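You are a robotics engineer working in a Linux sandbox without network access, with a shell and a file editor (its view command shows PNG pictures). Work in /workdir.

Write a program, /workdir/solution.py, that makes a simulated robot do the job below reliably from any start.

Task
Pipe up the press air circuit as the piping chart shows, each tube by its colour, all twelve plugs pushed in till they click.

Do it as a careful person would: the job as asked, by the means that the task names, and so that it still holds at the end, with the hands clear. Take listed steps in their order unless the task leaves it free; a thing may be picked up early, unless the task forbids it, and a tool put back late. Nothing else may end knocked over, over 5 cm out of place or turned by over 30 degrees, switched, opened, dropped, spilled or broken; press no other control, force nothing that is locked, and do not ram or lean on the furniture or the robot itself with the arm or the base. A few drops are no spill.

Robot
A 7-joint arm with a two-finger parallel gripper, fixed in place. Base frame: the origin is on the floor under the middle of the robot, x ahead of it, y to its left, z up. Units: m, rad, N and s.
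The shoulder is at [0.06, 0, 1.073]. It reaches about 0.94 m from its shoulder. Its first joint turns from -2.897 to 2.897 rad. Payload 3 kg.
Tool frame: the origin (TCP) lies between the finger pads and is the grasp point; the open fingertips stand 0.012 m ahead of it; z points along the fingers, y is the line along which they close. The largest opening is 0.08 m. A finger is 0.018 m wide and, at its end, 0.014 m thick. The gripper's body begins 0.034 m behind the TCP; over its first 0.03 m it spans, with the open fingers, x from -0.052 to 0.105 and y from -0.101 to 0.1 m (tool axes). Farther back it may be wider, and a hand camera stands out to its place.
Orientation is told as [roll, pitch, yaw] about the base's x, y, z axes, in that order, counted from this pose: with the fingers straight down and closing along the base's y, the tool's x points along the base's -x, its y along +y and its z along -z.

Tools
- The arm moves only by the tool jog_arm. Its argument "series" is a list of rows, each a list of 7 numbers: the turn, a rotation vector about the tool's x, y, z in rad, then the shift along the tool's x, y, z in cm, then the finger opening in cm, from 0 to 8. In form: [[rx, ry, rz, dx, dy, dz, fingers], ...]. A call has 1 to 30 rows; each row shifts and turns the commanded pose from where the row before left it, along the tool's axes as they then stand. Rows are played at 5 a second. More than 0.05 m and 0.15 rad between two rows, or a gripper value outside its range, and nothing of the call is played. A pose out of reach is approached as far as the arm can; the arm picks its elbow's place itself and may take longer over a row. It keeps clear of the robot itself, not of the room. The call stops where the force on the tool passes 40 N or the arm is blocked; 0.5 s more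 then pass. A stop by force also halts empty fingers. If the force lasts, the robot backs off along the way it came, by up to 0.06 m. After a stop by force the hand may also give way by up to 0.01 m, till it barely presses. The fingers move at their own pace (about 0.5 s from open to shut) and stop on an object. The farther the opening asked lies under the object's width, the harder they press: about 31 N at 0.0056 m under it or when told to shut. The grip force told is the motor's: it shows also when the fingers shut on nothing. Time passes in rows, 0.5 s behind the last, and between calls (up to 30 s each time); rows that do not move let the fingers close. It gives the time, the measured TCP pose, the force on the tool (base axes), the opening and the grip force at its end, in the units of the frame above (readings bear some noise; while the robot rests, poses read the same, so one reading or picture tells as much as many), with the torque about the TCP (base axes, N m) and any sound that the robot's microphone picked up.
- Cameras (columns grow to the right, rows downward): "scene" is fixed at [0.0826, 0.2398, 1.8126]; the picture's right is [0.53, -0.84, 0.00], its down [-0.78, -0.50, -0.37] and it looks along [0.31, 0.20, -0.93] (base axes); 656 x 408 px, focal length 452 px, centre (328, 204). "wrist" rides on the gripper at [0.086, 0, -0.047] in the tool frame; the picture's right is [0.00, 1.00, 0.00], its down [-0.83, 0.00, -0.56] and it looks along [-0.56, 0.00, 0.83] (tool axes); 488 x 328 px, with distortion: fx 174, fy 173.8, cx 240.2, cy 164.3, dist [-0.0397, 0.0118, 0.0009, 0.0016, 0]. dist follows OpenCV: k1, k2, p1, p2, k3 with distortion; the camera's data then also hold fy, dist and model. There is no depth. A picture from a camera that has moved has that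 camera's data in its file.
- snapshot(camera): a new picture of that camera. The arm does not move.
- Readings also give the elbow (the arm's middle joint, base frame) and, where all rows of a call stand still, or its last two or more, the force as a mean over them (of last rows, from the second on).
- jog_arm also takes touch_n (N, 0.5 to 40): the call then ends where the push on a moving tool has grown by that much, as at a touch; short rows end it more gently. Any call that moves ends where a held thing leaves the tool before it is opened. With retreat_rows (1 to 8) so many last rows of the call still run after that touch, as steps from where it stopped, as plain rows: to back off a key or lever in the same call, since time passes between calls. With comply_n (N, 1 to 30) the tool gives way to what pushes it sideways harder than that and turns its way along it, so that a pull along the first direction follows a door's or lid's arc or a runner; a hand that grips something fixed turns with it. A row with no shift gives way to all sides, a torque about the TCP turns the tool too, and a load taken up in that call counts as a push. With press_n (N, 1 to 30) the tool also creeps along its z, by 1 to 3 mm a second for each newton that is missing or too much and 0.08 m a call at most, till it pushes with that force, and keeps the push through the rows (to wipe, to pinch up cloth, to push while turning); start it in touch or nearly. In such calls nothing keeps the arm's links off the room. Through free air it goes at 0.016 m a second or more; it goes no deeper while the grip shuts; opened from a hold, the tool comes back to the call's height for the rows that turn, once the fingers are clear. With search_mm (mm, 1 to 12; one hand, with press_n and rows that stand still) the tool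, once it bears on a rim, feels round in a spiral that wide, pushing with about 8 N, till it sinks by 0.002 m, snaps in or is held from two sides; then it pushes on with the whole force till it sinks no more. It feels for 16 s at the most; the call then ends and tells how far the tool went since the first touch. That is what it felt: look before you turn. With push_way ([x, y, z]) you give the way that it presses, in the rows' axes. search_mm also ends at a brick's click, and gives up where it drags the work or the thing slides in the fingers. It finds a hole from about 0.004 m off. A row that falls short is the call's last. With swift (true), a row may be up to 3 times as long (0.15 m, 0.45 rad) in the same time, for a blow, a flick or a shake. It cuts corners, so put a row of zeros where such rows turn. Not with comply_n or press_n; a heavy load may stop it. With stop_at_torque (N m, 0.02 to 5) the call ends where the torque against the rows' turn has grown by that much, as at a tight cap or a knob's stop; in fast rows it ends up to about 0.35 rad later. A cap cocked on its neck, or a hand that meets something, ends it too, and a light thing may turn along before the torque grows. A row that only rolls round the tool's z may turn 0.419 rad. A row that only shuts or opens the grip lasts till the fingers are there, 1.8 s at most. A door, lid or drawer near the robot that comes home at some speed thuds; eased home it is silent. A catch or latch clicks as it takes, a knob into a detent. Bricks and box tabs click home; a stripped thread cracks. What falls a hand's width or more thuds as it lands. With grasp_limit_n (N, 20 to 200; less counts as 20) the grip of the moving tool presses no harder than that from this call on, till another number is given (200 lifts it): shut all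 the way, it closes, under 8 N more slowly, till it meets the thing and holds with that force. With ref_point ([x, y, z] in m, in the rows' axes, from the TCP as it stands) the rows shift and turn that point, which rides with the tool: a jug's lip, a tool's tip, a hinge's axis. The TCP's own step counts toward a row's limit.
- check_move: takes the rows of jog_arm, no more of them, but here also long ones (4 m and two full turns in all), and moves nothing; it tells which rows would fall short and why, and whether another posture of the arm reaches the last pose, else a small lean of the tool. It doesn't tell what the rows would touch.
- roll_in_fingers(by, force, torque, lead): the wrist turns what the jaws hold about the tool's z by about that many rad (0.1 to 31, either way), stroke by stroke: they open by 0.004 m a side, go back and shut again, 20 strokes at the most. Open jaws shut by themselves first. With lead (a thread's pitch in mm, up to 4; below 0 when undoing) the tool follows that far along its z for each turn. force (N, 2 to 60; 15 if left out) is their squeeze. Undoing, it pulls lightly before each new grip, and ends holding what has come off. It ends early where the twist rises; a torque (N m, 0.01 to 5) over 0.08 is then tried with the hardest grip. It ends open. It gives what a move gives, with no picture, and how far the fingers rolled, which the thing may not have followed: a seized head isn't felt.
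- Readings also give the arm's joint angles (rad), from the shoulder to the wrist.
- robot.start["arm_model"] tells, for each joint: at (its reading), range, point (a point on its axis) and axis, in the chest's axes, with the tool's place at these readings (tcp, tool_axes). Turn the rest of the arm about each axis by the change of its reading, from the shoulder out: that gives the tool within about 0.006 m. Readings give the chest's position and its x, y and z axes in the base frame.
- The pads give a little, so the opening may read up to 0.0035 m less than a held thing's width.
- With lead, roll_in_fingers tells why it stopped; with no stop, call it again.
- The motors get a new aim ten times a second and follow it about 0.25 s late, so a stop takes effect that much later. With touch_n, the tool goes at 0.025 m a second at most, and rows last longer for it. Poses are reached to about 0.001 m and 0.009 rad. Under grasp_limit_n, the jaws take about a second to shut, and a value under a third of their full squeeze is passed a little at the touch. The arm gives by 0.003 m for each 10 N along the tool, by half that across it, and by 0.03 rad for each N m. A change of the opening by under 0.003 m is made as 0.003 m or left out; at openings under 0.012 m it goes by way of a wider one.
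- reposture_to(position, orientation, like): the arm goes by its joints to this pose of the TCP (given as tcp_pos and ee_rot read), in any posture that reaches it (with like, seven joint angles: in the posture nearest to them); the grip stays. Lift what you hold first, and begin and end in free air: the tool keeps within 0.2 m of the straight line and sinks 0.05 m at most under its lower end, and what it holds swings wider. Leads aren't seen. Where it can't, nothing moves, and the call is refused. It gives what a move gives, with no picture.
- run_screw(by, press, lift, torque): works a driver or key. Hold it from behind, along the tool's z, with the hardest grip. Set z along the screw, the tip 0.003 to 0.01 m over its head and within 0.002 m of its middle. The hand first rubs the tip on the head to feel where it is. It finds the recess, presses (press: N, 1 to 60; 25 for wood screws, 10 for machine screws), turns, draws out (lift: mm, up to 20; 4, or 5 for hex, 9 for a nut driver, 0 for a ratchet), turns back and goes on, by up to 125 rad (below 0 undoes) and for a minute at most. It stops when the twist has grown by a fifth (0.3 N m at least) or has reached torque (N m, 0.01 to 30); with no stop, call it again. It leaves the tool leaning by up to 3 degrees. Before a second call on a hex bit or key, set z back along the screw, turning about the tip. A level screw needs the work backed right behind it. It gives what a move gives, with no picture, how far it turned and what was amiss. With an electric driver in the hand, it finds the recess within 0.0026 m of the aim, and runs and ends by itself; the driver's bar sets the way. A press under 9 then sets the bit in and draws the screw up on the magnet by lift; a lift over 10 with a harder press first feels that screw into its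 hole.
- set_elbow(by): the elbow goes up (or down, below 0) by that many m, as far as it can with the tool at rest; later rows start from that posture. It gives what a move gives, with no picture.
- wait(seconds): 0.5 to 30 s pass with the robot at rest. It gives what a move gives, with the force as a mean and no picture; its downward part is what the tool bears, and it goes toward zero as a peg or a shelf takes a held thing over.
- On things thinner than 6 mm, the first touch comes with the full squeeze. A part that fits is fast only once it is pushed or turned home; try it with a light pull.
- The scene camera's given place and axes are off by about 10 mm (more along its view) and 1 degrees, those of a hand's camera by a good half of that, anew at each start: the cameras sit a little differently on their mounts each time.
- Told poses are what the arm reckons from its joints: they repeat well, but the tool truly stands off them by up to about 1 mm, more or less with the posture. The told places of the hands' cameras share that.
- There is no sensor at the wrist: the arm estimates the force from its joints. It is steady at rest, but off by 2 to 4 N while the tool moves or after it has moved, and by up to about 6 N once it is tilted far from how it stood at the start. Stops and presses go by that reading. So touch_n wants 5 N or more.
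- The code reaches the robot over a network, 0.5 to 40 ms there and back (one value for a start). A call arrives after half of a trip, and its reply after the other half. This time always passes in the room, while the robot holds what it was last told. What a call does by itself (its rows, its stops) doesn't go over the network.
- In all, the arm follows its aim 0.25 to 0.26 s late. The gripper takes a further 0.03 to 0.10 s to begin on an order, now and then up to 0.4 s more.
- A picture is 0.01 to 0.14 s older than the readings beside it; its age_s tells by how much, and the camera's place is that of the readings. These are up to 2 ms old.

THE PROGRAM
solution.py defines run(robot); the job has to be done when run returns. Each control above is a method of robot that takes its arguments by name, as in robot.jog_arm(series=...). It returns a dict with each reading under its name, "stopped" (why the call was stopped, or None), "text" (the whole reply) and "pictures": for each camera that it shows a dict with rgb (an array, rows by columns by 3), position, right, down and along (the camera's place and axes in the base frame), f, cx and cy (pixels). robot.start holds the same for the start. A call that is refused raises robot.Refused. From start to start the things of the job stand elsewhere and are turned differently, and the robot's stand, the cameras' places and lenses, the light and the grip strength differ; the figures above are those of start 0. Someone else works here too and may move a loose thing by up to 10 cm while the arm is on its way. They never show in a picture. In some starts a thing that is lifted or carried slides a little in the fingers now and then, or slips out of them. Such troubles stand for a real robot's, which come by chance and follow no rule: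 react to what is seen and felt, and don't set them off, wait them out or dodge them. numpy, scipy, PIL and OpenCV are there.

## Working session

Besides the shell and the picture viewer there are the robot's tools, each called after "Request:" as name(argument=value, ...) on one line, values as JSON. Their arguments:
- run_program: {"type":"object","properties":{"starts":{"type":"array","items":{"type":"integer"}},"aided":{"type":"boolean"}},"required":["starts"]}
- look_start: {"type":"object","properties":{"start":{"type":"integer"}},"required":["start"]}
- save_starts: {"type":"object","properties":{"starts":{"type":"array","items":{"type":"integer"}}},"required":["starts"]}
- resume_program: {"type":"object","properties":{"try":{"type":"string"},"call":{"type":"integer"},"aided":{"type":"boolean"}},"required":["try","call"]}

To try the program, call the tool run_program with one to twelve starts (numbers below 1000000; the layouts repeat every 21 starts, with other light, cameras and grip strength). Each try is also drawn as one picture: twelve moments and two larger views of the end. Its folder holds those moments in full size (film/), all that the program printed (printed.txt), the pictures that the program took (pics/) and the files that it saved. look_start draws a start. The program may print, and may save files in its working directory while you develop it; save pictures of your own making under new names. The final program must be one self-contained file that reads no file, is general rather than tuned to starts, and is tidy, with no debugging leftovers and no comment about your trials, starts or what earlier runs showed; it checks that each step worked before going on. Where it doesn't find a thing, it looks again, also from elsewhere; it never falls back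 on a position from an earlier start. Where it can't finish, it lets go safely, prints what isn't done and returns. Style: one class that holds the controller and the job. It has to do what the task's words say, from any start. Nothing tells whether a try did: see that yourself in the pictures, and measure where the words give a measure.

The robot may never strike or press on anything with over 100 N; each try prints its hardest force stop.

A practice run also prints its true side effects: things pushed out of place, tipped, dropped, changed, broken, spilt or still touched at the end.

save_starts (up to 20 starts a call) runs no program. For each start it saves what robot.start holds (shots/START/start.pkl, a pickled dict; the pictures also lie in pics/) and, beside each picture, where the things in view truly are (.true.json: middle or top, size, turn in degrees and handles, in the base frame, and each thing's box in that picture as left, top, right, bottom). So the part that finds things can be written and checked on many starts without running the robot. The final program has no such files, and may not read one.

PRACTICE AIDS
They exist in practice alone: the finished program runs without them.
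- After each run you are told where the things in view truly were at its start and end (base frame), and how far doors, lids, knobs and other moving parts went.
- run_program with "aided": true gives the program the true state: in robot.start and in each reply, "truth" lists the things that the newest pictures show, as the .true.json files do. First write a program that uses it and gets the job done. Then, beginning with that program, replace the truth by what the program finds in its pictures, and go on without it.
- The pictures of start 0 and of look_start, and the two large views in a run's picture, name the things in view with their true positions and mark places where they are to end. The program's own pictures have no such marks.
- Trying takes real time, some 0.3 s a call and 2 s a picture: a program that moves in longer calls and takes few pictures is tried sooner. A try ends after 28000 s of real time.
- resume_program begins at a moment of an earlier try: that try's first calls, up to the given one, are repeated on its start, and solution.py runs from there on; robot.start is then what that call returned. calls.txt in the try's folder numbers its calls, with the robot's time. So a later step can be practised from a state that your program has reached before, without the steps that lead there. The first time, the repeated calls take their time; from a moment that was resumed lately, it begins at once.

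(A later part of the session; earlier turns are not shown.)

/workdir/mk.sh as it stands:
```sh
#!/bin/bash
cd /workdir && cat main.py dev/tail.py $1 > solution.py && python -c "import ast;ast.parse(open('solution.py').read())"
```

```bash
cd /workdir && sed -n 800,1300p main.py
```

```text
        for colour in colours:
            for plug in self.tubes[colour].plugs:
                grasp = self.plug_grasp(colour, plug)
                cost = self.grasp_cost(colour, grip_point(plug), grasp)
                if cost is not None and not self.blocked(colour, grip_point(plug), grasp[3]):
                    if len(self.open_ports(colour)) == 2:
                        cost += self.starting_cost(colour) + 0.1 * abs(grasp[3])
                    choices.append((cost + 3 * abs(np.sin(grasp[3] - plug.heading)), colour, plug))
        if choices:
            self.connect(*cheapest(choices)[1:])
        return bool(choices)

    def hemmed_in(self, colour):
        """Whether a loose tube lies so near the blocks that the hand gets at neither plug."""
        tube = self.tubes[colour]
        if len(self.open_ports(colour)) < 2 or not len(tube.lying) or tube.lying[:, 0].min() < -0.16:
            return False
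        grasps = [self.plug_grasp(colour, plug) for plug in tube.plugs]
        return not any(clears_blocks(pose) and self.reaches(pose) for pose in grasps)

    def tube_spots(self, colour):
        """Points along the middle of a tube, about 0.01 m apart, each with the tube's heading there."""
        points = self.tubes[colour].points
        spots = []
        for point in points[::7]:
            near = points[np.linalg.norm((points - point)[:, :2], axis=1) < 0.013]
            middle = near.mean(0)
            if len(near) > 80 and all(np.linalg.norm(middle - spot) > 0.01 for spot, _ in spots):
                (narrow, long), axes = np.linalg.eigh(np.cov(near[:, :2].T))
                if long > 6 * narrow:
                    spots.append((middle, np.arctan2(axes[1, 1], axes[0, 1])))
        return spots

    def step(self):
        """Do the most useful next thing; False if there is none.

        Half-connected tubes come first, the one that was laid last before those under it.
        """
        loose = sorted(self.tubes_with(2), key=lambda colour: self.tubes[colour].pieces)
        tails = [self.piping[port] for port in reversed(self.tail_ports())]
        return (any(self.take(colour) or self.swing(colour, 3) for colour in tails[:1])
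                or any(self.rake(colour) for colour in loose if self.hemmed_in(colour))
                or self.take(*loose)
                or any(self.relay(colour, 3) for colour in loose)
                or any(self.take(colour) or self.swing(colour, 8) for colour in tails)
                or any(self.rake(colour) or self.relay(colour, 6) for colour in loose)
                or any(self.relay(colour, 8, cramped=True) for colour in loose))

    # -- making room

    def rake(self, colour):
        """Draw one end of a loose tube away from the blocks with the shut fingers."""
        tube, room, options = self.tubes[colour], self.room_from(colour), []
        lying, hanging = np.vstack([tube.lying, self.others(colour, "lying")]), self.others(colour, "hanging")
        for spot, heading in self.tube_spots(colour):
            if spot[0] < -0.16 or abs(np.cos(heading)) > 0.75 or self.failures_at(spot) >= 2:
                continue
            ends = tube.lying[[tube.lying[:, 1].argmin(), tube.lying[:, 1].argmax()]]
            end = ends[np.linalg.norm(ends - spot[:2], axis=1).argmin()]
            inward = np.linalg.norm(end - spot[:2])
            beside = tube.lying[np.abs(tube.lying[:, 1] - spot[1]) < 0.016]
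            start = hand_pose([beside[:, 0].max() + 0.011, spot[1], tip_depth(WORK_TILT) + 0.0012], 0.0, WORK_TILT)
            if (inward < 0.03 or not clears_blocks(start) or points_in_box(lying, start, 0.0, (-0.007, 0.013), 0.016) > 8
                    or points_in_box(hanging, start, 0.0, (-0.02, 0.013), 0.02) > 8):
                continue
            pull = 0.012 + max(0.03, (end[0] + 0.15) * (1 - 3.0 * inward))
            crossed = points_in_box(hanging, start, 0.0, (-pull - 0.02, 0.015), 0.03) > 8
            cost = 15 * abs(inward - 0.07) - 25 * room([-0.15, end[1]])[0] + 4 * crossed + 3 * self.failures_at(spot)
            options.append((cost, spot, start, pull))
        if not options or self.tidied.count((colour, "rake")) >= 6:
            return False
        _, spot, start, pull = cheapest(options)
        print(f"drawing the {colour} tube away from the blocks")
        self.tidied.append((colour, "rake"))
        self.failed_spots.append(spot)
        self.opening = 0.0
        self.travel(at_height(start, TRAVEL_Z))
        if self.descend(start)[2] > start[2] + 0.0025:
            raise Setback("the fingers did not get down behind the tube")
        self.play([shifted(start, [-pull, 0, 0])], step=0.005, touch_n=15)
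        self.move(shifted(self.pose(), [0.008, 0, 0]), at_height(self.pose(), TRAVEL_Z))
        return True

    def tube_grasps(self, colour, spot, heading):
        """Costs and poses for taking a tube at a spot, with the hand either way round."""
        for way in (heading, heading + np.pi):
            grasp = tube_grasp(spot, self.wrist_heading(spot, way))
            cost = self.grasp_cost(colour, spot, grasp)
            if cost is not None:
                yield cost + 0.2 * abs(grasp[3] - self.bearing(spot) - WRIST_TURN.mean()), grasp

    def trace_tail(self, colour, port):
        """Follow a tail out of its port: its spots with their headings, their lengths, and how it runs on from each."""
        spots, chain = self.tube_spots(colour), [(np.array([0.0, PORT_Y[port], PORT_Z]), 0.0)]
        while spots:
            spots.sort(key=lambda spot: -np.linalg.norm((spot[0] - chain[-1][0])[:2]))
            chain.append(spots.pop())
        steps = np.diff([spot[0] + 1j * spot[1] for spot, _ in chain])
        headings = np.pi + np.unwrap(np.angle(-steps))
        lengths = np.cumsum(np.abs(steps)) - 0.03
        count = np.sum(np.cumprod((np.abs(steps) < 0.07) & (lengths < TAIL_LENGTH)))
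        return [(*chain[i + 1], lengths[i], headings[i:count].mean()) for i in range(count)]

    def swing(self, colour, tries):
        """Take a half-connected tube well out from its port and lay it nearly straight, to where its plug is free."""
        port = next(port for port in self.ports_of(colour) if port in self.seated)
        root, slants, plans = tail_point(port, 0.0, 0.0)[0], self.tail_slants(colour, port), []
        for spot, heading, length, onward in self.trace_tail(colour, port):
            reach = max(np.linalg.norm((spot - root)[:2]), 0.9 * length)
            for cost, grasp in self.tube_grasps(colour, spot, heading) if length > 0.1 else ():
                cost += 20 * abs(length - 0.21) + 2.0 * self.blocked(colour, spot, heading)
                for crowding, slant in slants:
                    place = tail_point(port, slant, reach)[0]
                    turn = tail_point(port, slant, (reach + TAIL_LENGTH) / 2)[1] - onward
                    idle = np.linalg.norm((place - spot)[:2]) < 0.08 * reach
                    goal = hand_pose(place + grasp[2] * UP, grasp[3] + turn, 0.0)
                    plans.append((cost + crowding + 1.5 * idle, spot, grasp, goal, PORT_Z + 0.17 * reach))
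        return self.tidied.count((colour, "swing")) < tries and self.shift(colour, "swing", plans)

    def loose_places(self, colour, spot):
        """Costs, places and turns that put a loose tube, held at a spot, down along the row with room at its ends."""
        room, points = self.room_from(colour), self.tubes[colour].points[::15]
        along = np.linalg.eigh(np.cov(points[:, :2].T))[1][:, 1]
        ends = points[[np.argmin(points[:, :2] @ along), np.argmax(points[:, :2] @ along)]]
        parallel = unwrap(2 * (np.pi / 2 - np.arctan2(along[1], along[0])), -np.pi) / 2
        for turn in parallel + np.array([-0.2, 0.0, 0.2]):
            shape, tips = ((p - spot) @ turn_z(turn).T for p in (points, ends))
            for place in level_grid((self.edge + 0.07, -0.14), (-0.36, 0.37), 0.0, 0.02).reshape(-1, 3):
                laid = tips + place
                if laid[:, 0].min() > self.edge + 0.06 and laid[:, 0].max() < -0.14 and np.abs(laid[:, 1]).max() < 0.44:
                    yield -room(laid).sum() - room(shape + place).mean() + 0.03 * np.linalg.norm(place - spot), place, turn

    def relay(self, colour, tries, cramped=False):
        """Take a loose tube near its middle and lay it where its plugs are free."""
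        holds, plans = [], []
        for spot, heading in self.tube_spots(colour):
            awry = np.linalg.norm(spot - self.tubes[colour].points.mean(0))
            if cramped or not self.blocked(colour, spot, heading):
                holds += [(cost + 20 * awry, spot, grasp, awry) for cost, grasp in self.tube_grasps(colour, spot, heading)]
        for cost, spot, grasp, awry in sorted(holds, key=lambda hold: hold[0])[:6]:
            plans += [(cost + 5 * crowding, spot, grasp, hand_pose(place + grasp[2] * UP, grasp[3] + turn, 0.0), 0.13 + awry)
                      for crowding, place, turn in self.loose_places(colour, spot)]
        return self.tidied.count((colour, "relay")) < tries and self.shift(colour, "relay", plans)

    def locate(self, colour, spot, grasp):
        """Where a tube truly runs past a spot, at whatever height, from where two sights of it cross."""
        cell = 0.0008
        grid = grid_round(spot, 0.14, 0.005, cell)
        across, heights, _ = level_grid((-0.035, 0.035), (0.0, 0.075), 0.0, cell).reshape(-1, 3).T
        section = spot * [1, 1, 0] + np.outer(across, sideways(grasp[3])) + np.outer(heights, UP)
        for view in self.side_views(spot, grasp, 0.11):
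            cells = (along_rays(view.place, section, 0.005) - grid[0, 0])[:, :2] / cell
            mask = drop_specks(tube_masks(view, grid, self.edge)[colour], 80)
            section = section[ndimage.map_coordinates(mask, cells.T, order=0)]
        if len(section) < 10:
            raise Setback(f"the {colour} tube is not where it was seen")
        nearest = section[np.linalg.norm(section - spot, axis=1).argmin()]
        return section[np.linalg.norm(section - nearest, axis=1) < 0.02].mean(0)

    def shift(self, colour, kind, plans):
        """Carry out the cheapest feasible plan (cost, spot, grasp, goal, lift) to move a tube; False if there is none."""
        for _, spot, grasp, goal, lift in sorted(plans, key=lambda plan: plan[0]):
            way = [*np.linspace(at_height(grasp, lift), at_height(goal, lift), 5), goal]
            if self.reaches(goal) and all(map(clears_blocks, way)):
                break
        else:
            return False
        print(f"laying the {colour} tube where its plugs are free")
        self.tidied.append((colour, kind))
        self.failed_spots.append(spot)
        self.opening = JAW
        grasp = self.descend(tube_grasp(self.locate(colour, spot, grasp), grasp[3]))
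        if not 0.002 < self.set_fingers(0.0) < 0.008:
            raise Setback(f"the fingers did not get the {colour} tube alone")
        lift = max(lift, grasp[2] + 0.005)
        self.move(at_height(grasp, lift), at_height(goal, lift), shifted(goal, 0.022 * UP), step=0.03)
        self.lower(shifted(goal, 0.002 * UP))
        self.let_go()
        return True

    # -- one plug

    def measure(self, colour, plug):
        """Look closely at a plug from two sides; returns its pose, and checks the room for the fingers."""
        point = grip_point(plug)
        grid = grid_round(point, 0.07, PLUG_RADIUS, 0.0004)
        outlines, strangers = [], []
        for view in self.side_views(point, self.plug_grasp(colour, plug), 0.07):
            masks = tube_masks(view, grid, self.edge)
            body = ndimage.binary_fill_holes(drop_specks(ndimage.binary_closing(masks[colour], iterations=2), 300))
            outlines.append((view.place, sharp_edges(view, grid, body)))
            strangers.append(np.any([drop_specks(masks[name], 150) for name in COLOURS if name != colour], 0))
            if len(outlines) == 1:
                seen = find_plugs(body, masks["brass"], grid)
                seen = [p for p in seen if np.cos(p.heading - plug.heading) > 0.9 and np.linalg.norm(p.front - plug.front) < 0.025]
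        fitted = fit_plug(seen[0], outlines) if seen else None
        if fitted is None or fitted.cover < 120:
            raise Setback(f"the {colour} plug is not where it was seen")
        in_the_way = grid[strangers[0] & strangers[1]][:, :2]
        if points_in_box(in_the_way, grip_point(fitted), fitted.heading, (-0.009, 0.009), JAW / 2 + FINGER_THICK - 0.002) > 60:
            raise Setback(f"another tube is in the way at the {colour} plug")
        return fitted

    def pick(self, colour, plug):
        """Grip a plug; returns the grasp pose, and the stem's tip and the plug's tilt as the hand holds them."""
        self.opening = JAW
        plug = self.measure(colour, plug)
        grasp = self.plug_grasp(colour, plug)
        if not clears_blocks(shifted(grasp, [-0.003, 0, 0])):
            raise Setback(f"the {colour} plug lies too near the blocks")
        if self.descend(grasp)[2] > grasp[2] + 0.0025:
            raise Setback(f"the fingers did not get down round the {colour} plug")
        if not self.holds_plug(self.set_fingers(0.0)):
            raise Setback(f"the fingers missed the {colour} plug")
        held = self.pose()
        plug.front, plug.heading = grip_point(plug), held[3]
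        tip = hand_axes(held).T @ (plug.front + (GRIP_BACK + STEM) * plug_axis(plug) - held[:3]) * [1, 0, 1]
        return held, SimpleNamespace(tip=tip, tilt=held[4] - plug.pitch)

    @staticmethod
    def holds_plug(width):
        return 0.0105 < width < 0.0155

    def carry_path(self, colour, held, ready):
        """The way from the grasp to the port.

        A first plug lifts its tube clear, sets the far plug down where it has room and pays the tube out from there.
        """
        ports, over = self.open_ports(colour), at_height(ready, 0.10)
        if len(ports) == 1:
            return [at_height(held, 0.06), at_height((held + over) / 2, 0.10), over, ready]
        peeled = at_height(shifted(held, -0.08 * direction(held[3])), HANG_Z)
        peeled[0] = -0.12 + 0.15 * min(np.cos(held[3]), 0.0)
        end = tail_point(ports[0], self.tail_slants(colour, ports[0])[0][1] + TAIL_SPRING)[0]
        heading = np.arctan2(ready[1] - end[1], ready[0] - end[0])
        laying = [hand_pose(end + length * direction(heading) + z * UP, heading, ready[4])
                  for length, z in ((0.11, HANG_Z), (0.11, 0.25), (0.21, 0.19))]
        return [at_height(held, 0.05), peeled, *laying, hand_pose(over[:3], heading, over[4]), at_height(ready, 0.08), ready]

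    def connect(self, colour, plug):
        port = self.open_ports(colour)[0]
        self.failed_spots.append(grip_point(plug))
        held, hold = self.pick(colour, plug)
        square = hand_pose([0.0, PORT_Y[port], PORT_Z], 0.0, max(hold.tilt, WORK_TILT - 0.02))
        square = shifted(square, -hand_axes(square) @ hold.tip)
        path = self.carry_path(colour, held, shifted(square, [-0.014, 0, 0]))
        self.move(*path, step=0.035)
        if self.insert(port, square):
            self.seated.append(port)
            self.failed_spots.pop()
            self.note_click(port)
        else:
            print(f"the {colour} plug did not go into {PORT_NAMES[port]}; putting it back")
            self.play([shifted(self.aim, [-0.012, 0, 0])])
            self.move(*path[::-1], at_height(held, 0.035), step=0.035)
            self.lower(shifted(held, 0.003 * UP))
        self.let_go()

    def note_click(self, port):
        print(f"{self.piping[port]} plug {'clicked into' if self.clicked else 'gave no click in'} {PORT_NAMES[port]}")
        (self.unclicked.discard if self.clicked else self.unclicked.add)(port)

    def tap(self, square, spot, face):
        """Come in at a spot, always by the same path, till the plug bears; returns its depth and true spot."""
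        def at(x, y=0.0, z=0.0):
            return shifted(square, [x, spot[0] + y, spot[1] + z])

        if not self.holds_plug(self.reading["gripper_width"]):
            raise Setback("the plug slipped in the fingers")
        back = shifted(self.aim, [min(0.0, square[0] + face - 0.005 - self.aim[0]), 0, 0])
        if self.play([back, at(face - 0.009, 0.003, 0.003), at(face - 0.009, 0.003, 0.003), at(face - 0.005), at(face - 0.003)]):
            raise Setback("the hand met something in front of the port")
        self.aim[0] = self.pose()[0]
        for depth in face + np.arange(0.0032, 0.024, 0.0015):
            stopped = self.play([at(depth)], step=0.0025)
            landed = (self.pose() - square)[:3]
            if stopped or self.clicked or depth - landed[0] > 0.002:
                break
        return landed[0], landed[1:]

    def find_hole(self, square):
        """Feel for the hole, likeliest place first; returns the face's depth and the spot, or None.

        The fingers centre the plug well, but the tube may have tipped it up between them.
        """
        cell, play = 0.00025, 0.0009
        spots = level_grid((-0.005, 0.0051), (-0.009, 0.0061), 0.0, cell)[..., :2]
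        expected = np.median(self.hole_offsets + [np.array([0.0, -0.0007])] * 2, 0)
        aside, above = np.moveaxis(spots - expected, -1, 0)
        belief = (1 + (aside / 0.0012) ** 2) ** -2.5 / (1 + (above / np.where(above < 0, 0.0016, 0.0011)) ** 2)
        self.aim = self.pose()
        wanted = expected + [0.003, 0.002]
        face, landed = self.tap(square, wanted, -0.002)
        drift = landed - wanted
        for _ in range(24):
            if self.clicked:
                return face, landed
            wanted = spots[np.unravel_index(ndimage.gaussian_filter(belief, 0.6 * play / cell).argmax(), belief.shape)]
            depth, landed = self.tap(square, wanted - drift, face)
            if depth > face + 0.0028:
                self.hole_offsets.append(landed)
                return face, landed
            drift += 0.7 * (landed - wanted)
            face = min(face, depth) + 0.3 * max(depth - face, 0.0)
            belief *= 1 - 0.95 / (1 + (np.linalg.norm(spots - landed, axis=-1) / play) ** 6)
        return None

    def push(self, line):
        """Push ever harder toward a pose, keeping to its line and circling so that the plug doesn't jam."""
        circle = 0.002 * np.array([[0, 0, -1], [0, -1, 0], [0, 0, 1], [0, 1, 0], [0, 0, -1], [0, 0, 1]])
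        for _ in range(20):
            if self.clicked or self.pose()[0] > line[0] or self.push_felt() > 30:
                break
            aside = np.clip(self.aim - line + 0.7 * (line - self.pose()), -0.003, 0.003)[1:3]
            centre = np.r_[self.aim[0] + 0.0014, line[1:3] + aside, line[3:]]
            if self.play([shifted(centre, shift) for shift in circle if self.push_felt() > 18] + [centre]):
                break
        self.play([np.r_[min(self.aim[0], self.pose()[0] + 0.001), self.pose()[1:3], self.aim[3:]]])

    def behind(self, port):
        """The pose astride the tube behind a plug; at a far port the hand leans more, to reach."""
        pose = hand_pose([-0.05, PORT_Y[port], PORT_Z], 0.0, 0.15)
        return pose if self.reaches(shifted(pose, [0.01, 0, 0])) else hand_pose(pose[:3], 0.0, WORK_TILT)

    def press_from_behind(self, port, rises):
        """Shut the fingers on the tube and push on the sleeve's shoulder; False if no tube comes out of the port."""
        found = False
        for rise in rises:
            behind = shifted(self.behind(port), rise * UP)
            self.set_fingers(JAW)
            self.aim = self.pose()
            self.play([behind, behind], step=0.01)
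            if self.set_fingers(0.0) > 0.002:
                found = True
                self.push(shifted(behind, [0.015, 0, 0]))
            if self.clicked:
                break
        return found

    def insert(self, port, square):
        """Bring the held plug into its port; False if it is still in the hand and outside."""
        self.clicked = False
        found = self.find_hole(square)
        if found is None:
            return False
        face, (y, z) = found
        usual = np.clip(z, -0.002, 0.0005)
        self.push(shifted(square, [face + STEM + 0.004, y, z - usual + 0.0005]))
        if not self.clicked and not self.press_from_behind(port, PRESS_RISES):
            raise Setback(f"the plug did not stay in {PORT_NAMES[port]}")
        return True

    def let_go(self):
        """Open just enough to pass between neighbouring plugs, and rise."""
        self.set_fingers(JAW)
        self.aim = self.pose()
        self.play([shifted(self.aim, [-0.002, 0, 0.02]), at_height(shifted(self.aim, [-0.006, 0, 0]), max(self.aim[2] + 0.02, TRAVEL_Z))])

    def recover(self):
        """After a setback: put down whatever is held, low over the table, and rise."""
        self.aim = self.pose()
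        if self.opening == 0 and self.reading["gripper_width"] > 0.002 and self.aim[2] > 0.03:
            if self.holds_plug(self.reading["gripper_width"]):
                clear = at_height(self.aim, max(self.aim[2], 0.10))
                heading = np.clip(clear[3], *(self.bearing(clear) + WRIST_TURN + [0.8, -0.8]))
                place = hand_pose([np.clip(clear[0], self.edge + 0.08, -0.13), *clear[1:3]], heading, min(clear[4], 0.25))
                self.play([clear, place, at_height(place, 0.06)], step=0.03)
            self.lower(at_height(self.pose(), 0.022))
        self.let_go()

    # -- the job

    def press_again(self, port):
        """Press a doubtful plug home, but not so often as to kink its tube; False if it turns out to be gone."""
        unclicked = port in self.unclicked
        if self.pressed.count(port) >= (3 if unclicked else 1):
            return True
        self.pressed.append(port)
        self.clicked, self.opening = False, JAW
        self.travel(shifted(self.behind(port), 0.025 * UP))
        present = self.press_from_behind(port, PRESS_RISES if unclicked else PRESS_RISES[:1])
        if self.clicked:
            self.note_click(port)
        self.let_go()
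        return present

    def gaps_at(self, ports, x):
        view = self.look_from(hand_pose([x, PORT_Y[ports].mean(), 0.14], 0.0, 0.0))
        return {port: port_gap(view, port, self.piping[port], self.edge) for port in ports}

    def inspect(self, ports):
        """Look at the plugs in these ports and press home those that stand proud; True if all was well."""
        self.opening = 0.08
        gaps = {}
        for block in BLOCKS:
            if set(block) & set(ports):
                gaps.update(self.gaps_at([port for port in block if port in ports], -0.005))
        for port in [port for port, gap in gaps.items() if gap > SEATED_GAP]:
            gaps[port] = min(gaps[port], self.gaps_at([port], -0.02)[port])
        faults = [port for port, gap in gaps.items() if gap > SEATED_GAP or port in self.unclicked]
        for port in faults:
            if np.isinf(gaps[port]) or not self.press_again(port):
                print(f"the {self.piping[port]} plug has come out of {PORT_NAMES[port]}")
                self.seated.remove(port)
        return not faults

    def pipe_up(self):
        inspections = 0
        for _ in range(70):
            try:
                self.mind_posture()
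                if len(self.seated) < 12:
                    self.inspect(self.tail_ports())
                    self.survey()
                    if self.step():
                        continue
                if inspections == 4:
                    return
                inspections += 1
                self.failed_spots.clear()
                if self.inspect(self.seated) and len(self.seated) == 12:
                    return
            except (Setback, self.robot.Refused) as setback:
                print(f"{setback}; looking again")
                self.recover()

    def run(self):
        try:
            if not self.find_row():
                print("not done: the row of ports was not found, so no tube is connected")
            elif not self.study_chart():
                print("not done: the chart could not be read, so no tube is connected")
            else:
                self.pipe_up()
                for port in range(12):
                    if port not in self.seated or port in self.unclicked:
                        print(f"not done: no {self.piping[port]} plug has clicked into {PORT_NAMES[port]}")
            self.travel(REST if self.piping else at_height(self.pose(), REST[2]))
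        except (Setback, self.robot.Refused) as setback:
            print(f"stopped with {len(self.seated)} of 12 plugs in: {setback}")
            self.let_go()


def run(robot):
    PressPiping(robot).run()
```

```bash
cd /workdir && ./mk.sh && wc -l solution.py && cat dev/tail.py | head -120 && cat dev/sum.py
```

```text
1378 solution.py


# ================================================================ DEV ONLY
import builtins, pickle, time, traceback, os
np.set_printoptions(suppress=True, linewidth=200, precision=2)
_LOG = open('log.txt', 'w')
_R = [None]
def log(*a):
    builtins.print(f'[{_R[0].n:4d} {_R[0].t:6.1f}]' if _R[0] else '', *a, file=_LOG, flush=True)
_SAID = []
def print(*a):
    log('SAY', *a); _SAID.append(' '.join(map(str, a)))
PAL = dict(red=(0,0,255), yellow=(0,255,255), blue=(255,80,0), green=(0,200,0), black=(0,0,0), white=(255,255,255), brass=(0,120,200))

class Spy:
    def __init__(s, robot):
        s.r = robot; s.start = robot.start; s.Refused = robot.Refused; s.n = 0; s.t = 0; s.truth = robot.start.get('truth'); s.pics = 0
    def __getattr__(s, name):
        f = getattr(s.r, name)
        def g(**k):
            o = f(**k); s.n += 1; s.t = o.get('time_s', s.t)
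            if o.get('truth') is not None and name == 'snapshot': s.truth = o['truth']
            if o.get('stopped') and 'touch_n' not in k: log('STOPPED', o['stopped'])
            if 'out of reach' in o.get('text', ''): log('SHORT', np.array(o['joint angles']), o['text'].split('out of reach')[1][:150].replace('\n', ' / '))
            if o.get('heard'): log('HEARD', o['heard'])
            return o
        return g

def P6(p): return np.r_[p[:3] * 1000, np.degrees(p[3:])].round(1)

class Dev(PressPiping):
    k = 0
    def F(s): return (turn_z(-s.yaw) @ np.array(s.reading['wrist_force'])).round(1)
    def Q(s): return np.array(s.reading['joint angles'])
    def mind_posture(s):
        n = s.robot.n; q = s.Q(); super().mind_posture()
        if s.robot.n > n: log('POSTURE', q, s.Q(), P6(s.pose()), s.reading['stopped'])
    def look(s):
        v = super().look(); v.n = s.robot.n; s.views = getattr(s, 'views', [])[-12:] + [v]; return v
    def dump(s, name, views, **more):
        pickle.dump(dict(views=[SimpleNamespace(**{**vars(v), 'rgb': v.rgb.astype(np.uint8)}) for v in views], origin=s.origin, yaw=s.yaw, mount=s.mount,
                         seated=list(s.seated), edge=s.edge, **more), open(f'{name}_{s.robot.n:04d}.pkl', 'wb'))
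    def calibrate(s):
        ok = super().calibrate(); log('CAL', ok, s.origin * 1000, np.degrees(s.yaw), s.mount * 1000)
        return ok
    def survey(s):
        pickle.dump({k: v for k, v in vars(s).items() if k in ('origin', 'yaw', 'mount', 'edge', 'piping', 'seated', 'failed_spots', 'hole_offsets', 'tidied', 'unclicked', 'pressed')}, open(f'state_{s.robot.n:04d}.pkl', 'wb'))
        log('SURVEY', s.Q()); super().survey()
    def map_tubes(s, views):
        s.dump('survey', views)
        super().map_tubes(views)
        rgb = None
        grid = level_grid((-0.38, 0.06), (-0.58, 0.58), 0.005, 0.001)
        vs = sorted(views, key=lambda v: v.place[1]); ys = np.array([v.place[1] for v in vs])
        idx = np.abs(grid[0, :, 1][:, None] - ys).argmin(1)
        rgb = np.zeros(grid.shape, np.uint8)
        for i, v in enumerate(vs): rgb[:, idx == i] = sample(v, grid)[0][:, idx == i, ::-1]
        im = np.full(grid.shape, 128, np.uint8)
        f = lambda q: (int((q[1] + 0.58) * 1000), int((q[0] + 0.38) * 1000))
        for c, t in s.tubes.items():
            for pts, w in ((t.hanging, 0.5), (t.lying, 1)):
                ij = np.clip(np.round((pts - [-0.38, -0.58]) * 1000).astype(int), 0, [439, 1159]); im[ij[:, 0], ij[:, 1]] = np.array(PAL[c]) * w + 128 * (1 - w)
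        for c, t in s.tubes.items():
            for p in t.plugs: cv2.arrowedLine(im, f(p.front), f(p.front + 0.03 * direction(p.heading)), (255, 0, 255), 1)
        cv2.imwrite(f'map_{s.robot.n:04d}.png', np.vstack([rgb[::-1, ::-1], im[::-1, ::-1]]))
        log('MAP', round(s.edge, 3), {c: (t.pieces, [(int(p.front[0] * 1000), int(p.front[1] * 1000), int(np.degrees(p.heading)), round(float(p.score), 2)) for p in t.plugs]) for c, t in s.tubes.items() if s.open_ports(c)})
    def measure(s, colour, plug):
        log('MEASURE', colour, plug.front * 1000, np.degrees(plug.heading).round())
        try: f = super().measure(colour, plug)
        finally: s.dump('measure', s.views[-2:], colour=colour, plug=plug)
        tr = ''
        if s.robot.truth:
            T = s.robot.truth; T = T if isinstance(T, list) else T.get('things', [])
            c = [turn_z(-s.yaw) @ (np.array(t['centre']) - s.origin) - f.front for t in T if t['name'].startswith(colour + ' plug')]
            if c:
                d = min(c, key=np.linalg.norm); tr = np.array([d @ direction(f.heading), d @ sideways(f.heading), d[2]]) * 1000
        log('FIT', f.front * 1000, np.degrees([f.heading, f.pitch]), int(f.cover), 'truth', tr)
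        return f
    def set_fingers(s, opening):
        w = super().set_fingers(opening)
        if opening == 0 and w < 0.0105: log('WIDTH', w)
        return w
    def locate(s, colour, spot, grasp):
        try: p = super().locate(colour, spot, grasp)
        finally: s.dump('locate', s.views[-2:], colour=colour, spot=spot, grasp=grasp)
        log('LOCATE', colour, spot * 1000, p * 1000); return p
    def move(s, *poses, step=0.045):
        try: super().move(*poses, step=step)
        except Setback:
            log('MISS', P6(poses[-1]), P6(s.pose() - poses[-1]), np.array(s.reading['joint angles']), s.reading['text'][:700].replace('\n', ' / ')); raise
    def lower(s, goal):
        p = super().lower(goal); log('LOWER', P6(goal), P6(p - goal), s.F(), (s.reading['stopped'] or '')[:60]); return p
    def pick(s, colour, plug):
        held, hold = super().pick(colour, plug)
        log('HELD', P6(held), hold.tip * 1000, np.degrees(hold.tilt).round(1), s.reading['gripper_width'], s.reading['gripper_force'], 'Q', s.Q()); return held, hold
    def insert(s, port, square):
        log('INSERT', P6(square), P6(s.pose() - square), s.F(), s.reading['gripper_width'], 'Q', s.Q())
        if SNAP: s.dump('hand', [s.look()], pose=s.pose(), colour=s.piping[port])
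        ok = super().insert(port, square); log('INSERTED', ok, s.clicked); return ok
    def push(s, line):
        s.trace = []; s.line = line
        super().push(line); log(' PUSH', s.clicked, s.reading['gripper_force'], ' '.join(s.trace)); s.trace = None
    def play(s, poses, step=0.045, **o):
        r = super().play(poses, step, **o)
        if getattr(s, 'trace', None) is not None:
            d = (s.pose() - s.line) * 1000; s.trace.append('(%.1f %.1f %.1f|%.0f)' % (d[0], d[1], d[2], s.push_felt()))
        return r
    def study_chart(s):
        ok = super().study_chart(); s.dump('chart', s.views[-1:]); log('CHART', s.piping); return ok
    def inspect(s, ports):
        ok = super().inspect(ports)
        if len(ports) > 3 or not ok: s.dump('inspect', s.views[-5:], piping=s.piping); log('INSPECT', ok)
        return ok
    def carry_path(s, colour, held, ready):
        if len(s.open_ports(colour)) == 2: log('LAY', colour, round(ready[1], 3), np.array(s.tail_slants(colour, s.open_ports(colour)[0])[0]) * [1, 57.3])
        return super().carry_path(colour, held, ready)
    def tap(s, square, spot, face):
        d, l = super().tap(square, spot, face); log(' tap', spot * 1000, 'depth %.2f' % (d * 1000), l * 1000, np.degrees((s.pose() - square)[3:]), s.F(), s.reading['gripper_width']); return d, l

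_pg = port_gap
import sys,re,glob
for d in sorted(glob.glob(f'/workdir/runs/{sys.argv[1]}_*')):
    L=open(d+'/log.txt').read().splitlines(); out=[];taps=0;P=[]
    for l in L:
        if '] INSERT ' in l: taps=0;P=[]
        if '  tap ' in l: taps+=1
        if ' PUSH ' in l:
            f=[int(x) for x in re.findall(r'\|(-?\d+)\)',l)]; P.append(str(max(f)))
        if 'INSERTED' in l: out.append(f"{taps}:{'/'.join(P)}"+('' if 'True True' in l else '!'))
    print(d.split('/')[-1],' '.join(out))
    for l in L:
        if 'STOPPED' in l or 'passed its' in l or 'Traceback' in l: print('   ',l[:150])
```

Request:
run_program(starts=[42,43,46,47,48,49,50,51,52,54])

```text
start 42: the program ran to its end; ended at 604 s after 423 calls; force stops 0; side effects: none; picture: runs/029_start42/film.png
truly, at the start (base frame, m): yellow air tube middle [0.209, 0.638, 0.744]; yellow plug middle [0.092, 0.739, 0.747], turned -133.0 degrees; yellow plug middle [0.325, 0.538, 0.747], turned 51.0 degrees; blue air tube middle [0.338, 0.566, 0.744]; blue plug middle [0.294, 0.712, 0.747], turned 12.0 degrees; blue plug middle [0.401, 0.426, 0.747], turned -152.0 degrees; red air tube middle [0.357, 0.598, 0.746]; red plug middle [0.214, 0.654, 0.747], turned -111.0 degrees; red plug middle [0.501, 0.546, 0.747], turned 67.0 degrees; green air tube middle [0.549, 0.363, 0.744]; green plug middle [0.464, 0.491, 0.747], turned 34.0 degrees; green plug middle [0.638, 0.239, 0.747], turned -144.0 degrees; black air tube middle [0.632, 0.224, 0.744]; black plug middle [0.515, 0.324, 0.747], turned 50.0 degrees; black plug middle [0.749, 0.124, 0.747], turned -132.0 degrees; white air tube middle [0.694, 0.283, 0.744]
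truly, at the end (base frame, m): yellow air tube middle [0.339, 0.639, 0.77]; yellow plug middle [0.442, 0.647, 0.776], turned 39.0 degrees; yellow plug middle [0.354, 0.736, 0.776], turned 136.0 degrees; blue air tube middle [0.434, 0.541, 0.769]; blue plug middle [0.468, 0.623, 0.776], turned -46.0 degrees; blue plug middle [0.523, 0.566, 0.776], turned -75.0 degrees; red air tube middle [0.313, 0.67, 0.775]; red plug middle [0.417, 0.673, 0.776], turned 137.0 degrees; red plug middle [0.312, 0.779, 0.776], turned 135.0 degrees; green air tube middle [0.647, 0.345, 0.773]; green plug middle [0.633, 0.456, 0.776], turned -43.0 degrees; green plug middle [0.764, 0.326, 0.776], turned -54.0 degrees; black air tube middle [0.629, 0.346, 0.766]; black plug middle [0.659, 0.431, 0.776], turned -40.0 degrees; black plug middle [0.722, 0.368, 0.776], turned 155.0 degrees; white air tube middle [0.519, 0.456, 0.768]
seated 12 calls 423 t 604 cpu 24

start 43: the program ran to its end; ended at 656 s after 455 calls; force stops 0; side effects: none; picture: runs/029_start43/film.png
truly, at the start (base frame, m): yellow air tube middle [0.482, 0.428, 0.744]; yellow plug middle [0.52, 0.577, 0.747], turned 165.0 degrees; yellow plug middle [0.444, 0.279, 0.747], turned -14.0 degrees; blue air tube middle [0.409, 0.323, 0.744]; blue plug middle [0.439, 0.474, 0.747], turned -11.0 degrees; blue plug middle [0.379, 0.173, 0.747], turned 168.0 degrees; red air tube middle [0.507, 0.264, 0.744]; red plug middle [0.553, 0.41, 0.747], turned 162.0 degrees; red plug middle [0.46, 0.117, 0.747], turned -17.0 degrees; green air tube middle [0.402, -0.135, 0.744]; green plug middle [0.394, 0.019, 0.747], turned 3.0 degrees; green plug middle [0.409, -0.288, 0.747], turned -178.0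 degrees; black air tube middle [0.567, -0.214, 0.744]; black plug middle [0.553, -0.061, 0.747], turned 7.0 degrees; black plug middle [0.576, -0.367, 0.747], turned -179.0 degrees; white air tube middle [0.583, -0.067, 0.747]
truly, at the end (base frame, m): yellow air tube middle [0.592, 0.312, 0.771]; yellow plug middle [0.671, 0.245, 0.776], turned 86.0 degrees; yellow plug middle [0.67, 0.37, 0.776], turned 90.0 degrees; blue air tube middle [0.59, 0.175, 0.768]; blue plug middle [0.671, 0.131, 0.776], turned -90.0 degrees; blue plug middle [0.671, 0.209, 0.775], turned -154.0 degrees; red air tube middle [0.596, 0.36, 0.768]; red plug middle [0.671, 0.281, 0.776], turned -87.0 degrees; red plug middle [0.671, 0.43, 0.775], turned -137.0 degrees; green air tube middle [0.602, -0.115, 0.768]; green plug middle [0.671, -0.026, 0.776], turned -82.0 degrees; green plug middle [0.671, -0.21, 0.776], turned -165.0 degrees; black air tube middle [0.589, -0.101, 0.771]; black plug middle [0.671, -0.061, 0.776], turned -90.0 degrees; black plug middle [0.671, -0.15, 0.776], turned -162.0 degrees; white air tube middle [0.59, 0.044, 0.773]
seated 12 calls 455 t 656 cpu 26 the arm came to the end of its reach; looking again

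start 46: the program ran to its end; ended at 746 s after 496 calls; force stops 0; side effects: none; picture: runs/029_start46/film.png
truly, at the start (base frame, m): yellow air tube middle [0.169, 0.542, 0.744]; yellow plug middle [0.065, 0.655, 0.747], turned -138.0 degrees; yellow plug middle [0.273, 0.429, 0.747], turned 43.0 degrees; blue air tube middle [0.23, 0.598, 0.744]; blue plug middle [0.114, 0.698, 0.747], turned 49.0 degrees; blue plug middle [0.346, 0.497, 0.747], turned -132.0 degrees; red air tube middle [0.399, 0.575, 0.744]; red plug middle [0.275, 0.666, 0.747], turned -127.0 degrees; red plug middle [0.524, 0.485, 0.747], turned 54.0 degrees; green air tube middle [0.44, 0.271, 0.744]; green plug middle [0.334, 0.383, 0.747], turned 44.0 degrees; green plug middle [0.545, 0.159, 0.747], turned -138.0 degrees; black air tube middle [0.523, 0.399, 0.744]; black plug middle [0.413, 0.506, 0.747], turned 44.0 degrees; black plug middle [0.638, 0.297, 0.747], turned -132.0 degrees; white air tube middle [0.567, 0.374, 0.747]
truly, at the end (base frame, m): yellow air tube middle [0.34, 0.639, 0.771]; yellow plug middle [0.442, 0.647, 0.776], turned 1.0 degrees; yellow plug middle [0.354, 0.736, 0.776], turned 129.0 degrees; blue air tube middle [0.434, 0.54, 0.768]; blue plug middle [0.468, 0.622, 0.776], turned -43.0 degrees; blue plug middle [0.523, 0.567, 0.776], turned -96.0 degrees; red air tube middle [0.308, 0.676, 0.768]; red plug middle [0.417, 0.673, 0.776], turned 114.0 degrees; red plug middle [0.312, 0.778, 0.776], turned 139.0 degrees; green air tube middle [0.648, 0.345, 0.768]; green plug middle [0.764, 0.326, 0.776], turned -17.0 degrees; green plug middle [0.634, 0.456, 0.776], turned 143.0 degrees; black air tube middle [0.63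, 0.345, 0.771]; black plug middle [0.659, 0.431, 0.776], turned -45.0 degrees; black plug middle [0.722, 0.368, 0.776], turned -61.0 degrees; white air tube middle [0.525, 0.448, 0.773]
seated 12 calls 496 t 746 cpu 33 drawing the red tube away from the blocks|laying the blue tube where its plugs are free|drawing the white tube away from the blocks|laying the white tube where its plugs are free|laying the black tube where its plugs are free

start 47: the program ran to its end; ended at 750 s after 507 calls; force stops 0; side effects: none; picture: runs/029_start47/film.png
truly, at the start (base frame, m): yellow air tube middle [0.172, 0.465, 0.744]; yellow plug middle [0.101, 0.601, 0.747], turned -154.0 degrees; yellow plug middle [0.243, 0.329, 0.747], turned 28.0 degrees; blue air tube middle [0.404, 0.375, 0.745]; blue plug middle [0.262, 0.434, 0.747], turned -113.0 degrees; blue plug middle [0.546, 0.316, 0.747], turned 51.0 degrees; red air tube middle [0.317, 0.581, 0.744]; red plug middle [0.2, 0.679, 0.747], turned -131.0 degrees; red plug middle [0.435, 0.482, 0.747], turned 50.0 degrees; green air tube middle [0.661, 0.097, 0.744]; green plug middle [0.55, 0.204, 0.747], turned 138.0 degrees; green plug middle [0.761, -0.019, 0.747], turned -174.0 degrees; black air tube middle [0.57, 0.271, 0.744]; black plug middle [0.466, 0.384, 0.747], turned 77.0 degrees; black plug middle [0.672, 0.156, 0.747], turned -140.0 degrees; white air tube middle [0.512, 0.114, 0.744]
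truly, at the end (base frame, m): yellow air tube middle [0.339, 0.499, 0.77]; yellow plug middle [0.442, 0.506, 0.776], turned -30.0 degrees; yellow plug middle [0.354, 0.595, 0.776], turned 135.0 degrees; blue air tube middle [0.434, 0.4, 0.768]; blue plug middle [0.523, 0.425, 0.776], turned 130.0 degrees; blue plug middle [0.468, 0.481, 0.776], turned 136.0 degrees; red air tube middle [0.314, 0.529, 0.775]; red plug middle [0.417, 0.532, 0.776], turned -50.0 degrees; red plug middle [0.311, 0.637, 0.776], turned -49.0 degrees; green air tube middle [0.648, 0.204, 0.77]; green plug middle [0.634, 0.315, 0.776], turned -38.0 degrees; green plug middle [0.764, 0.185, 0.776], turned -108.0 degrees; black air tube middle [0.637, 0.197, 0.774]; black plug middle [0.658, 0.29, 0.776], turned 138.0 degrees; black plug middle [0.722, 0.226, 0.776], turned 130.0 degrees; white air tube middle [0.52, 0.315, 0.769]
seated 12 calls 507 t 750 cpu 30 drawing the red tube away from the blocks|drawing the black tube away from the blocks|laying the red tube where its plugs are free|laying the black tube where its plugs are free

start 48: the program ran to its end; ended at 698 s after 483 calls; force stops 0; side effects: none; picture: runs/029_start48/film.png
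truly, at the start (base frame, m): yellow air tube middle [0.071, 0.604, 0.744]; yellow plug middle [-0.011, 0.734, 0.747], turned -149.0 degrees; yellow plug middle [0.153, 0.474, 0.747], turned 33.0 degrees; blue air tube middle [0.269, 0.534, 0.744]; blue plug middle [0.144, 0.623, 0.747], turned 55.0 degrees; blue plug middle [0.394, 0.445, 0.747], turned -126.0 degrees; red air tube middle [0.171, 0.569, 0.744]; red plug middle [0.08, 0.692, 0.747], turned -144.0 degrees; red plug middle [0.263, 0.446, 0.747], turned 37.0 degrees; green air tube middle [0.308, 0.249, 0.744]; green plug middle [0.212, 0.368, 0.747], turned 42.0 degrees; green plug middle [0.404, 0.129, 0.747], turned -144.0 degrees; black air tube middle [0.423, 0.276, 0.748]; black plug middle [0.269, 0.272, 0.752], turned -82.0 degrees; black plug middle [0.576, 0.274, 0.747], turned 88.0 degrees; white air tube middle [0.408, 0.275, 0.745]
truly, at the end (base frame, m): yellow air tube middle [0.233, 0.604, 0.771]; yellow plug middle [0.336, 0.612, 0.776], turned 57.0 degrees; yellow plug middle [0.248, 0.701, 0.776], turned 134.0 degrees; blue air tube middle [0.337, 0.497, 0.774]; blue plug middle [0.362, 0.586, 0.776], turned 135.0 degrees; blue plug middle [0.418, 0.532, 0.776], turned 127.0 degrees; red air tube middle [0.202, 0.64, 0.769]; red plug middle [0.311, 0.638, 0.776], turned 127.0 degrees; red plug middle [0.205, 0.743, 0.776], turned 129.0 degrees; green air tube middle [0.541, 0.31, 0.775]; green plug middle [0.658, 0.291, 0.776], turned -51.0 degrees; green plug middle [0.528, 0.421, 0.776], turned -83.0 degrees; black air tube middle [0.53, 0.305, 0.768]; black plug middle [0.552, 0.396, 0.776], turned 134.0 degrees; black plug middle [0.616, 0.332, 0.776], turned 135.0 degrees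; white air tube middle [0.42, 0.413, 0.775]
seated 12 calls 483 t 698 cpu 27 laying the white tube where its plugs are free|laying the black tube where its plugs are free|laying the blue tube where its plugs are free

start 49: the program ran to its end; ended at 682 s after 469 calls; force stops 0; side effects: none; picture: runs/029_start49/film.png
truly, at the start (base frame, m): yellow air tube middle [0.187, 0.353, 0.744]; yellow plug middle [0.062, 0.442, 0.747], turned -127.0 degrees; yellow plug middle [0.312, 0.263, 0.747], turned 55.0 degrees; blue air tube middle [0.167, 0.628, 0.744]; blue plug middle [0.084, 0.757, 0.747], turned 33.0 degrees; blue plug middle [0.249, 0.498, 0.747], turned -148.0 degrees; red air tube middle [0.302, 0.434, 0.744]; red plug middle [0.166, 0.506, 0.747], turned -119.0 degrees; red plug middle [0.438, 0.363, 0.747], turned 63.0 degrees; green air tube middle [0.458, 0.052, 0.744]; green plug middle [0.362, 0.173, 0.747], turned 39.0 degrees; green plug middle [0.553, -0.068, 0.747], turned -143.0 degrees; black air tube middle [0.603, 0.138, 0.744]; black plug middle [0.486, 0.239, 0.747], turned 50.0 degrees; black plug middle [0.719, 0.038, 0.747], turned -132.0 degrees; white air tube middle [0.553, 0.251, 0.744]
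truly, at the end (base frame, m): yellow air tube middle [0.269, 0.498, 0.771]; yellow plug middle [0.372, 0.506, 0.776], turned 110.0 degrees; yellow plug middle [0.283, 0.594, 0.776], turned 133.0 degrees; blue air tube middle [0.363, 0.4, 0.77]; blue plug middle [0.452, 0.425, 0.776], turned -49.0 degrees; blue plug middle [0.398, 0.481, 0.776], turned 116.0 degrees; red air tube middle [0.237, 0.534, 0.768]; red plug middle [0.346, 0.531, 0.776], turned 105.0 degrees; red plug middle [0.241, 0.637, 0.776], turned 141.0 degrees; green air tube middle [0.577, 0.203, 0.768]; green plug middle [0.693, 0.185, 0.776], turned 24.0 degrees; green plug middle [0.563, 0.314, 0.776], turned 143.0 degrees; black air tube middle [0.559, 0.204, 0.771]; black plug middle [0.588, 0.29, 0.776], turned -48.0 degrees; black plug middle [0.651, 0.227, 0.776], turned 165.0 degrees; white air tube middle [0.449, 0.315, 0.769]
seated 12 calls 469 t 682 cpu 27 drawing the white tube away from the blocks|laying the red tube where its plugs are free|drawing the black tube away from the blocks

start 50: the program ran to its end; ended at 692 s after 480 calls; force stops 0; side effects: none; picture: runs/029_start50/film.png
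truly, at the start (base frame, m): yellow air tube middle [0.159, 0.706, 0.748]; yellow plug middle [0.008, 0.733, 0.747], turned 79.0 degrees; yellow plug middle [0.31, 0.683, 0.748], turned -72.0 degrees; blue air tube middle [0.116, 0.746, 0.745]; blue plug middle [-0.024, 0.81, 0.747], turned -115.0 degrees; blue plug middle [0.256, 0.684, 0.747], turned 65.0 degrees; red air tube middle [0.219, 0.601, 0.745]; red plug middle [0.133, 0.728, 0.75], turned 29.0 degrees; red plug middle [0.307, 0.475, 0.747], turned -144.0 degrees; green air tube middle [0.362, 0.316, 0.748]; green plug middle [0.219, 0.372, 0.747], turned -105.0 degrees; green plug middle [0.504, 0.257, 0.747], turned 61.0 degrees; black air tube middle [0.359, 0.327, 0.744]; black plug middle [0.283, 0.461, 0.747], turned 30.0 degrees; black plug middle [0.439, 0.196, 0.747], turned -148.0 degrees; white air tube middle [0.489, 0.458, 0.744]
truly, at the end (base frame, m): yellow air tube middle [0.234, 0.675, 0.772]; yellow plug middle [0.336, 0.683, 0.776], turned -45.0 degrees; yellow plug middle [0.248, 0.772, 0.776], turned -45.0 degrees; blue air tube middle [0.335, 0.568, 0.774]; blue plug middle [0.417, 0.602, 0.776], turned 138.0 degrees; blue plug middle [0.362, 0.657, 0.776], turned 109.0 degrees; red air tube middle [0.202, 0.711, 0.769]; red plug middle [0.206, 0.814, 0.776], turned -44.0 degrees; red plug middle [0.311, 0.708, 0.776], turned -49.0 degrees; green air tube middle [0.546, 0.376, 0.77]; green plug middle [0.528, 0.492, 0.776], turned 140.0 degrees; green plug middle [0.657, 0.362, 0.776], turned 127.0 degrees; black air tube middle [0.523, 0.38, 0.774]; black plug middle [0.552, 0.466, 0.776], turned -47.0 degrees; black plug middle [0.616, 0.403, 0.776], turned -93.0 degrees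; white air tube middle [0.413, 0.49, 0.766]
seated 12 calls 480 t 692 cpu 28 drawing the white tube away from the blocks|laying the green tube where its plugs are free|laying the blue tube where its plugs are free

start 51: the program ran to its end; ended at 658 s after 465 calls; force stops 0; side effects: none; picture: runs/029_start51/film.png
truly, at the start (base frame, m): yellow air tube middle [0.16, 0.549, 0.744]; yellow plug middle [0.022, 0.615, 0.747], turned -117.0 degrees; yellow plug middle [0.299, 0.483, 0.747], turned 65.0 degrees; blue air tube middle [0.336, 0.547, 0.747]; blue plug middle [0.303, 0.697, 0.747], turned -164.0 degrees; blue plug middle [0.377, 0.399, 0.747], turned 15.0 degrees; red air tube middle [0.28, 0.651, 0.744]; red plug middle [0.138, 0.708, 0.747], turned -112.0 degrees; red plug middle [0.42, 0.587, 0.747], turned 64.0 degrees; green air tube middle [0.67, 0.128, 0.744]; green plug middle [0.591, 0.26, 0.747], turned 32.0 degrees; green plug middle [0.747, -0.005, 0.747], turned -152.0 degrees; black air tube middle [0.455, 0.233, 0.744]; black plug middle [0.382, 0.369, 0.747], turned 29.0 degrees; black plug middle [0.523, 0.096, 0.747], turned -156.0 degrees; white air tube middle [0.524, 0.17, 0.747]
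truly, at the end (base frame, m): yellow air tube middle [0.339, 0.569, 0.771]; yellow plug middle [0.442, 0.577, 0.776], turned 136.0 degrees; yellow plug middle [0.354, 0.665, 0.776], turned 137.0 degrees; blue air tube middle [0.434, 0.469, 0.768]; blue plug middle [0.468, 0.551, 0.776], turned -42.0 degrees; blue plug middle [0.523, 0.496, 0.776], turned -161.0 degrees; red air tube middle [0.308, 0.605, 0.768]; red plug middle [0.417, 0.602, 0.776], turned 124.0 degrees; red plug middle [0.311, 0.707, 0.776], turned 137.0 degrees; green air tube middle [0.648, 0.274, 0.768]; green plug middle [0.764, 0.255, 0.776], turned 113.0 degrees; green plug middle [0.634, 0.385, 0.776], turned 140.0 degrees; black air tube middle [0.63, 0.274, 0.771]; black plug middle [0.659, 0.361, 0.776], turned -44.0 degrees; black plug middle [0.722, 0.297, 0.776], turned -64.0 degrees; white air tube middle [0.52, 0.384, 0.77]
seated 12 calls 465 t 658 cpu 26 laying the green tube where its plugs are free|laying the green tube where its plugs are free

start 52: the program ran to its end; ended at 653 s after 448 calls; force stops 0; side effects: none; picture: runs/029_start52/film.png
truly, at the start (base frame, m): yellow air tube middle [0.178, 0.462, 0.744]; yellow plug middle [0.054, 0.552, 0.747], turned -127.0 degrees; yellow plug middle [0.302, 0.371, 0.747], turned 54.0 degrees; blue air tube middle [0.321, 0.525, 0.744]; blue plug middle [0.233, 0.651, 0.747], turned 35.0 degrees; blue plug middle [0.409, 0.4, 0.747], turned -147.0 degrees; red air tube middle [0.287, 0.617, 0.745]; red plug middle [0.232, 0.761, 0.747], turned -158.0 degrees; red plug middle [0.34, 0.474, 0.747], turned 2.0 degrees; green air tube middle [0.464, 0.272, 0.744]; green plug middle [0.363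, 0.388, 0.747], turned 45.0 degrees; green plug middle [0.555, 0.15, 0.747], turned -161.0 degrees; black air tube middle [0.552, 0.201, 0.748]; black plug middle [0.4, 0.22, 0.747], turned -92.0 degrees; black plug middle [0.704, 0.176, 0.747], turned 76.0 degrees; white air tube middle [0.596, 0.328, 0.744]
truly, at the end (base frame, m): yellow air tube middle [0.305, 0.605, 0.769]; yellow plug middle [0.319, 0.701, 0.776], turned -44.0 degrees; yellow plug middle [0.407, 0.612, 0.776], turned -111.0 degrees; blue air tube middle [0.398, 0.505, 0.771]; blue plug middle [0.432, 0.586, 0.777], turned -67.0 degrees; blue plug middle [0.488, 0.531, 0.776], turned -58.0 degrees; red air tube middle [0.279, 0.634, 0.775]; red plug middle [0.382, 0.638, 0.776], turned 139.0 degrees; red plug middle [0.276, 0.743, 0.776], turned 135.0 degrees; green air tube middle [0.612, 0.309, 0.772]; green plug middle [0.728, 0.29, 0.776], turned 109.0 degrees; green plug middle [0.598, 0.421, 0.776], turned 137.0 degrees; black air tube middle [0.594, 0.311, 0.766]; black plug middle [0.623, 0.396, 0.776], turned 128.0 degrees; black plug middle [0.686, 0.333, 0.776], turned 138.0 degrees; white air tube middle [0.483, 0.419, 0.769]
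seated 12 calls 448 t 653 cpu 26 drawing the white tube away from the blocks|laying the red tube where its plugs are free

start 54: the program ran to its end; ended at 633 s after 445 calls; force stops 0; side effects: none; picture: runs/029_start54/film.png
truly, at the start (base frame, m): yellow air tube middle [0.166, 0.618, 0.744]; yellow plug middle [0.098, 0.756, 0.747], turned 27.0 degrees; yellow plug middle [0.241, 0.484, 0.747], turned -152.0 degrees; blue air tube middle [0.283, 0.521, 0.744]; blue plug middle [0.221, 0.661, 0.747], turned 20.0 degrees; blue plug middle [0.36, 0.388, 0.747], turned -147.0 degrees; red air tube middle [0.392, 0.636, 0.744]; red plug middle [0.278, 0.739, 0.747], turned -133.0 degrees; red plug middle [0.506, 0.534, 0.747], turned 48.0 degrees; green air tube middle [0.512, 0.327, 0.744]; green plug middle [0.444, 0.465, 0.747], turned 26.0 degrees; green plug middle [0.578, 0.188, 0.747], turned -159.0 degrees; black air tube middle [0.653, 0.214, 0.745]; black plug middle [0.517, 0.285, 0.747], turned 45.0 degrees; black plug middle [0.792, 0.149, 0.747], turned -114.0 degrees; white air tube middle [0.582, 0.254, 0.747]
truly, at the end (base frame, m): yellow air tube middle [0.34, 0.64, 0.771]; yellow plug middle [0.443, 0.648, 0.776], turned 117.0 degrees; yellow plug middle [0.354, 0.736, 0.776], turned 133.0 degrees; blue air tube middle [0.433, 0.541, 0.768]; blue plug middle [0.468, 0.623, 0.776], turned -41.0 degrees; blue plug middle [0.523, 0.567, 0.776], turned -68.0 degrees; red air tube middle [0.308, 0.676, 0.769]; red plug middle [0.417, 0.673, 0.776], turned 127.0 degrees; red plug middle [0.311, 0.778, 0.776], turned 135.0 degrees; green air tube middle [0.647, 0.346, 0.772]; green plug middle [0.633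, 0.457, 0.775], turned -35.0 degrees; green plug middle [0.763, 0.326, 0.776], turned -67.0 degrees; black air tube middle [0.63, 0.347, 0.766]; black plug middle [0.659, 0.432, 0.776], turned -46.0 degrees; black plug middle [0.722, 0.369, 0.776], turned -48.0 degrees; white air tube middle [0.519, 0.455, 0.769]
seated 12 calls 445 t 633 cpu 25 drawing the red tube away from the blocks
```

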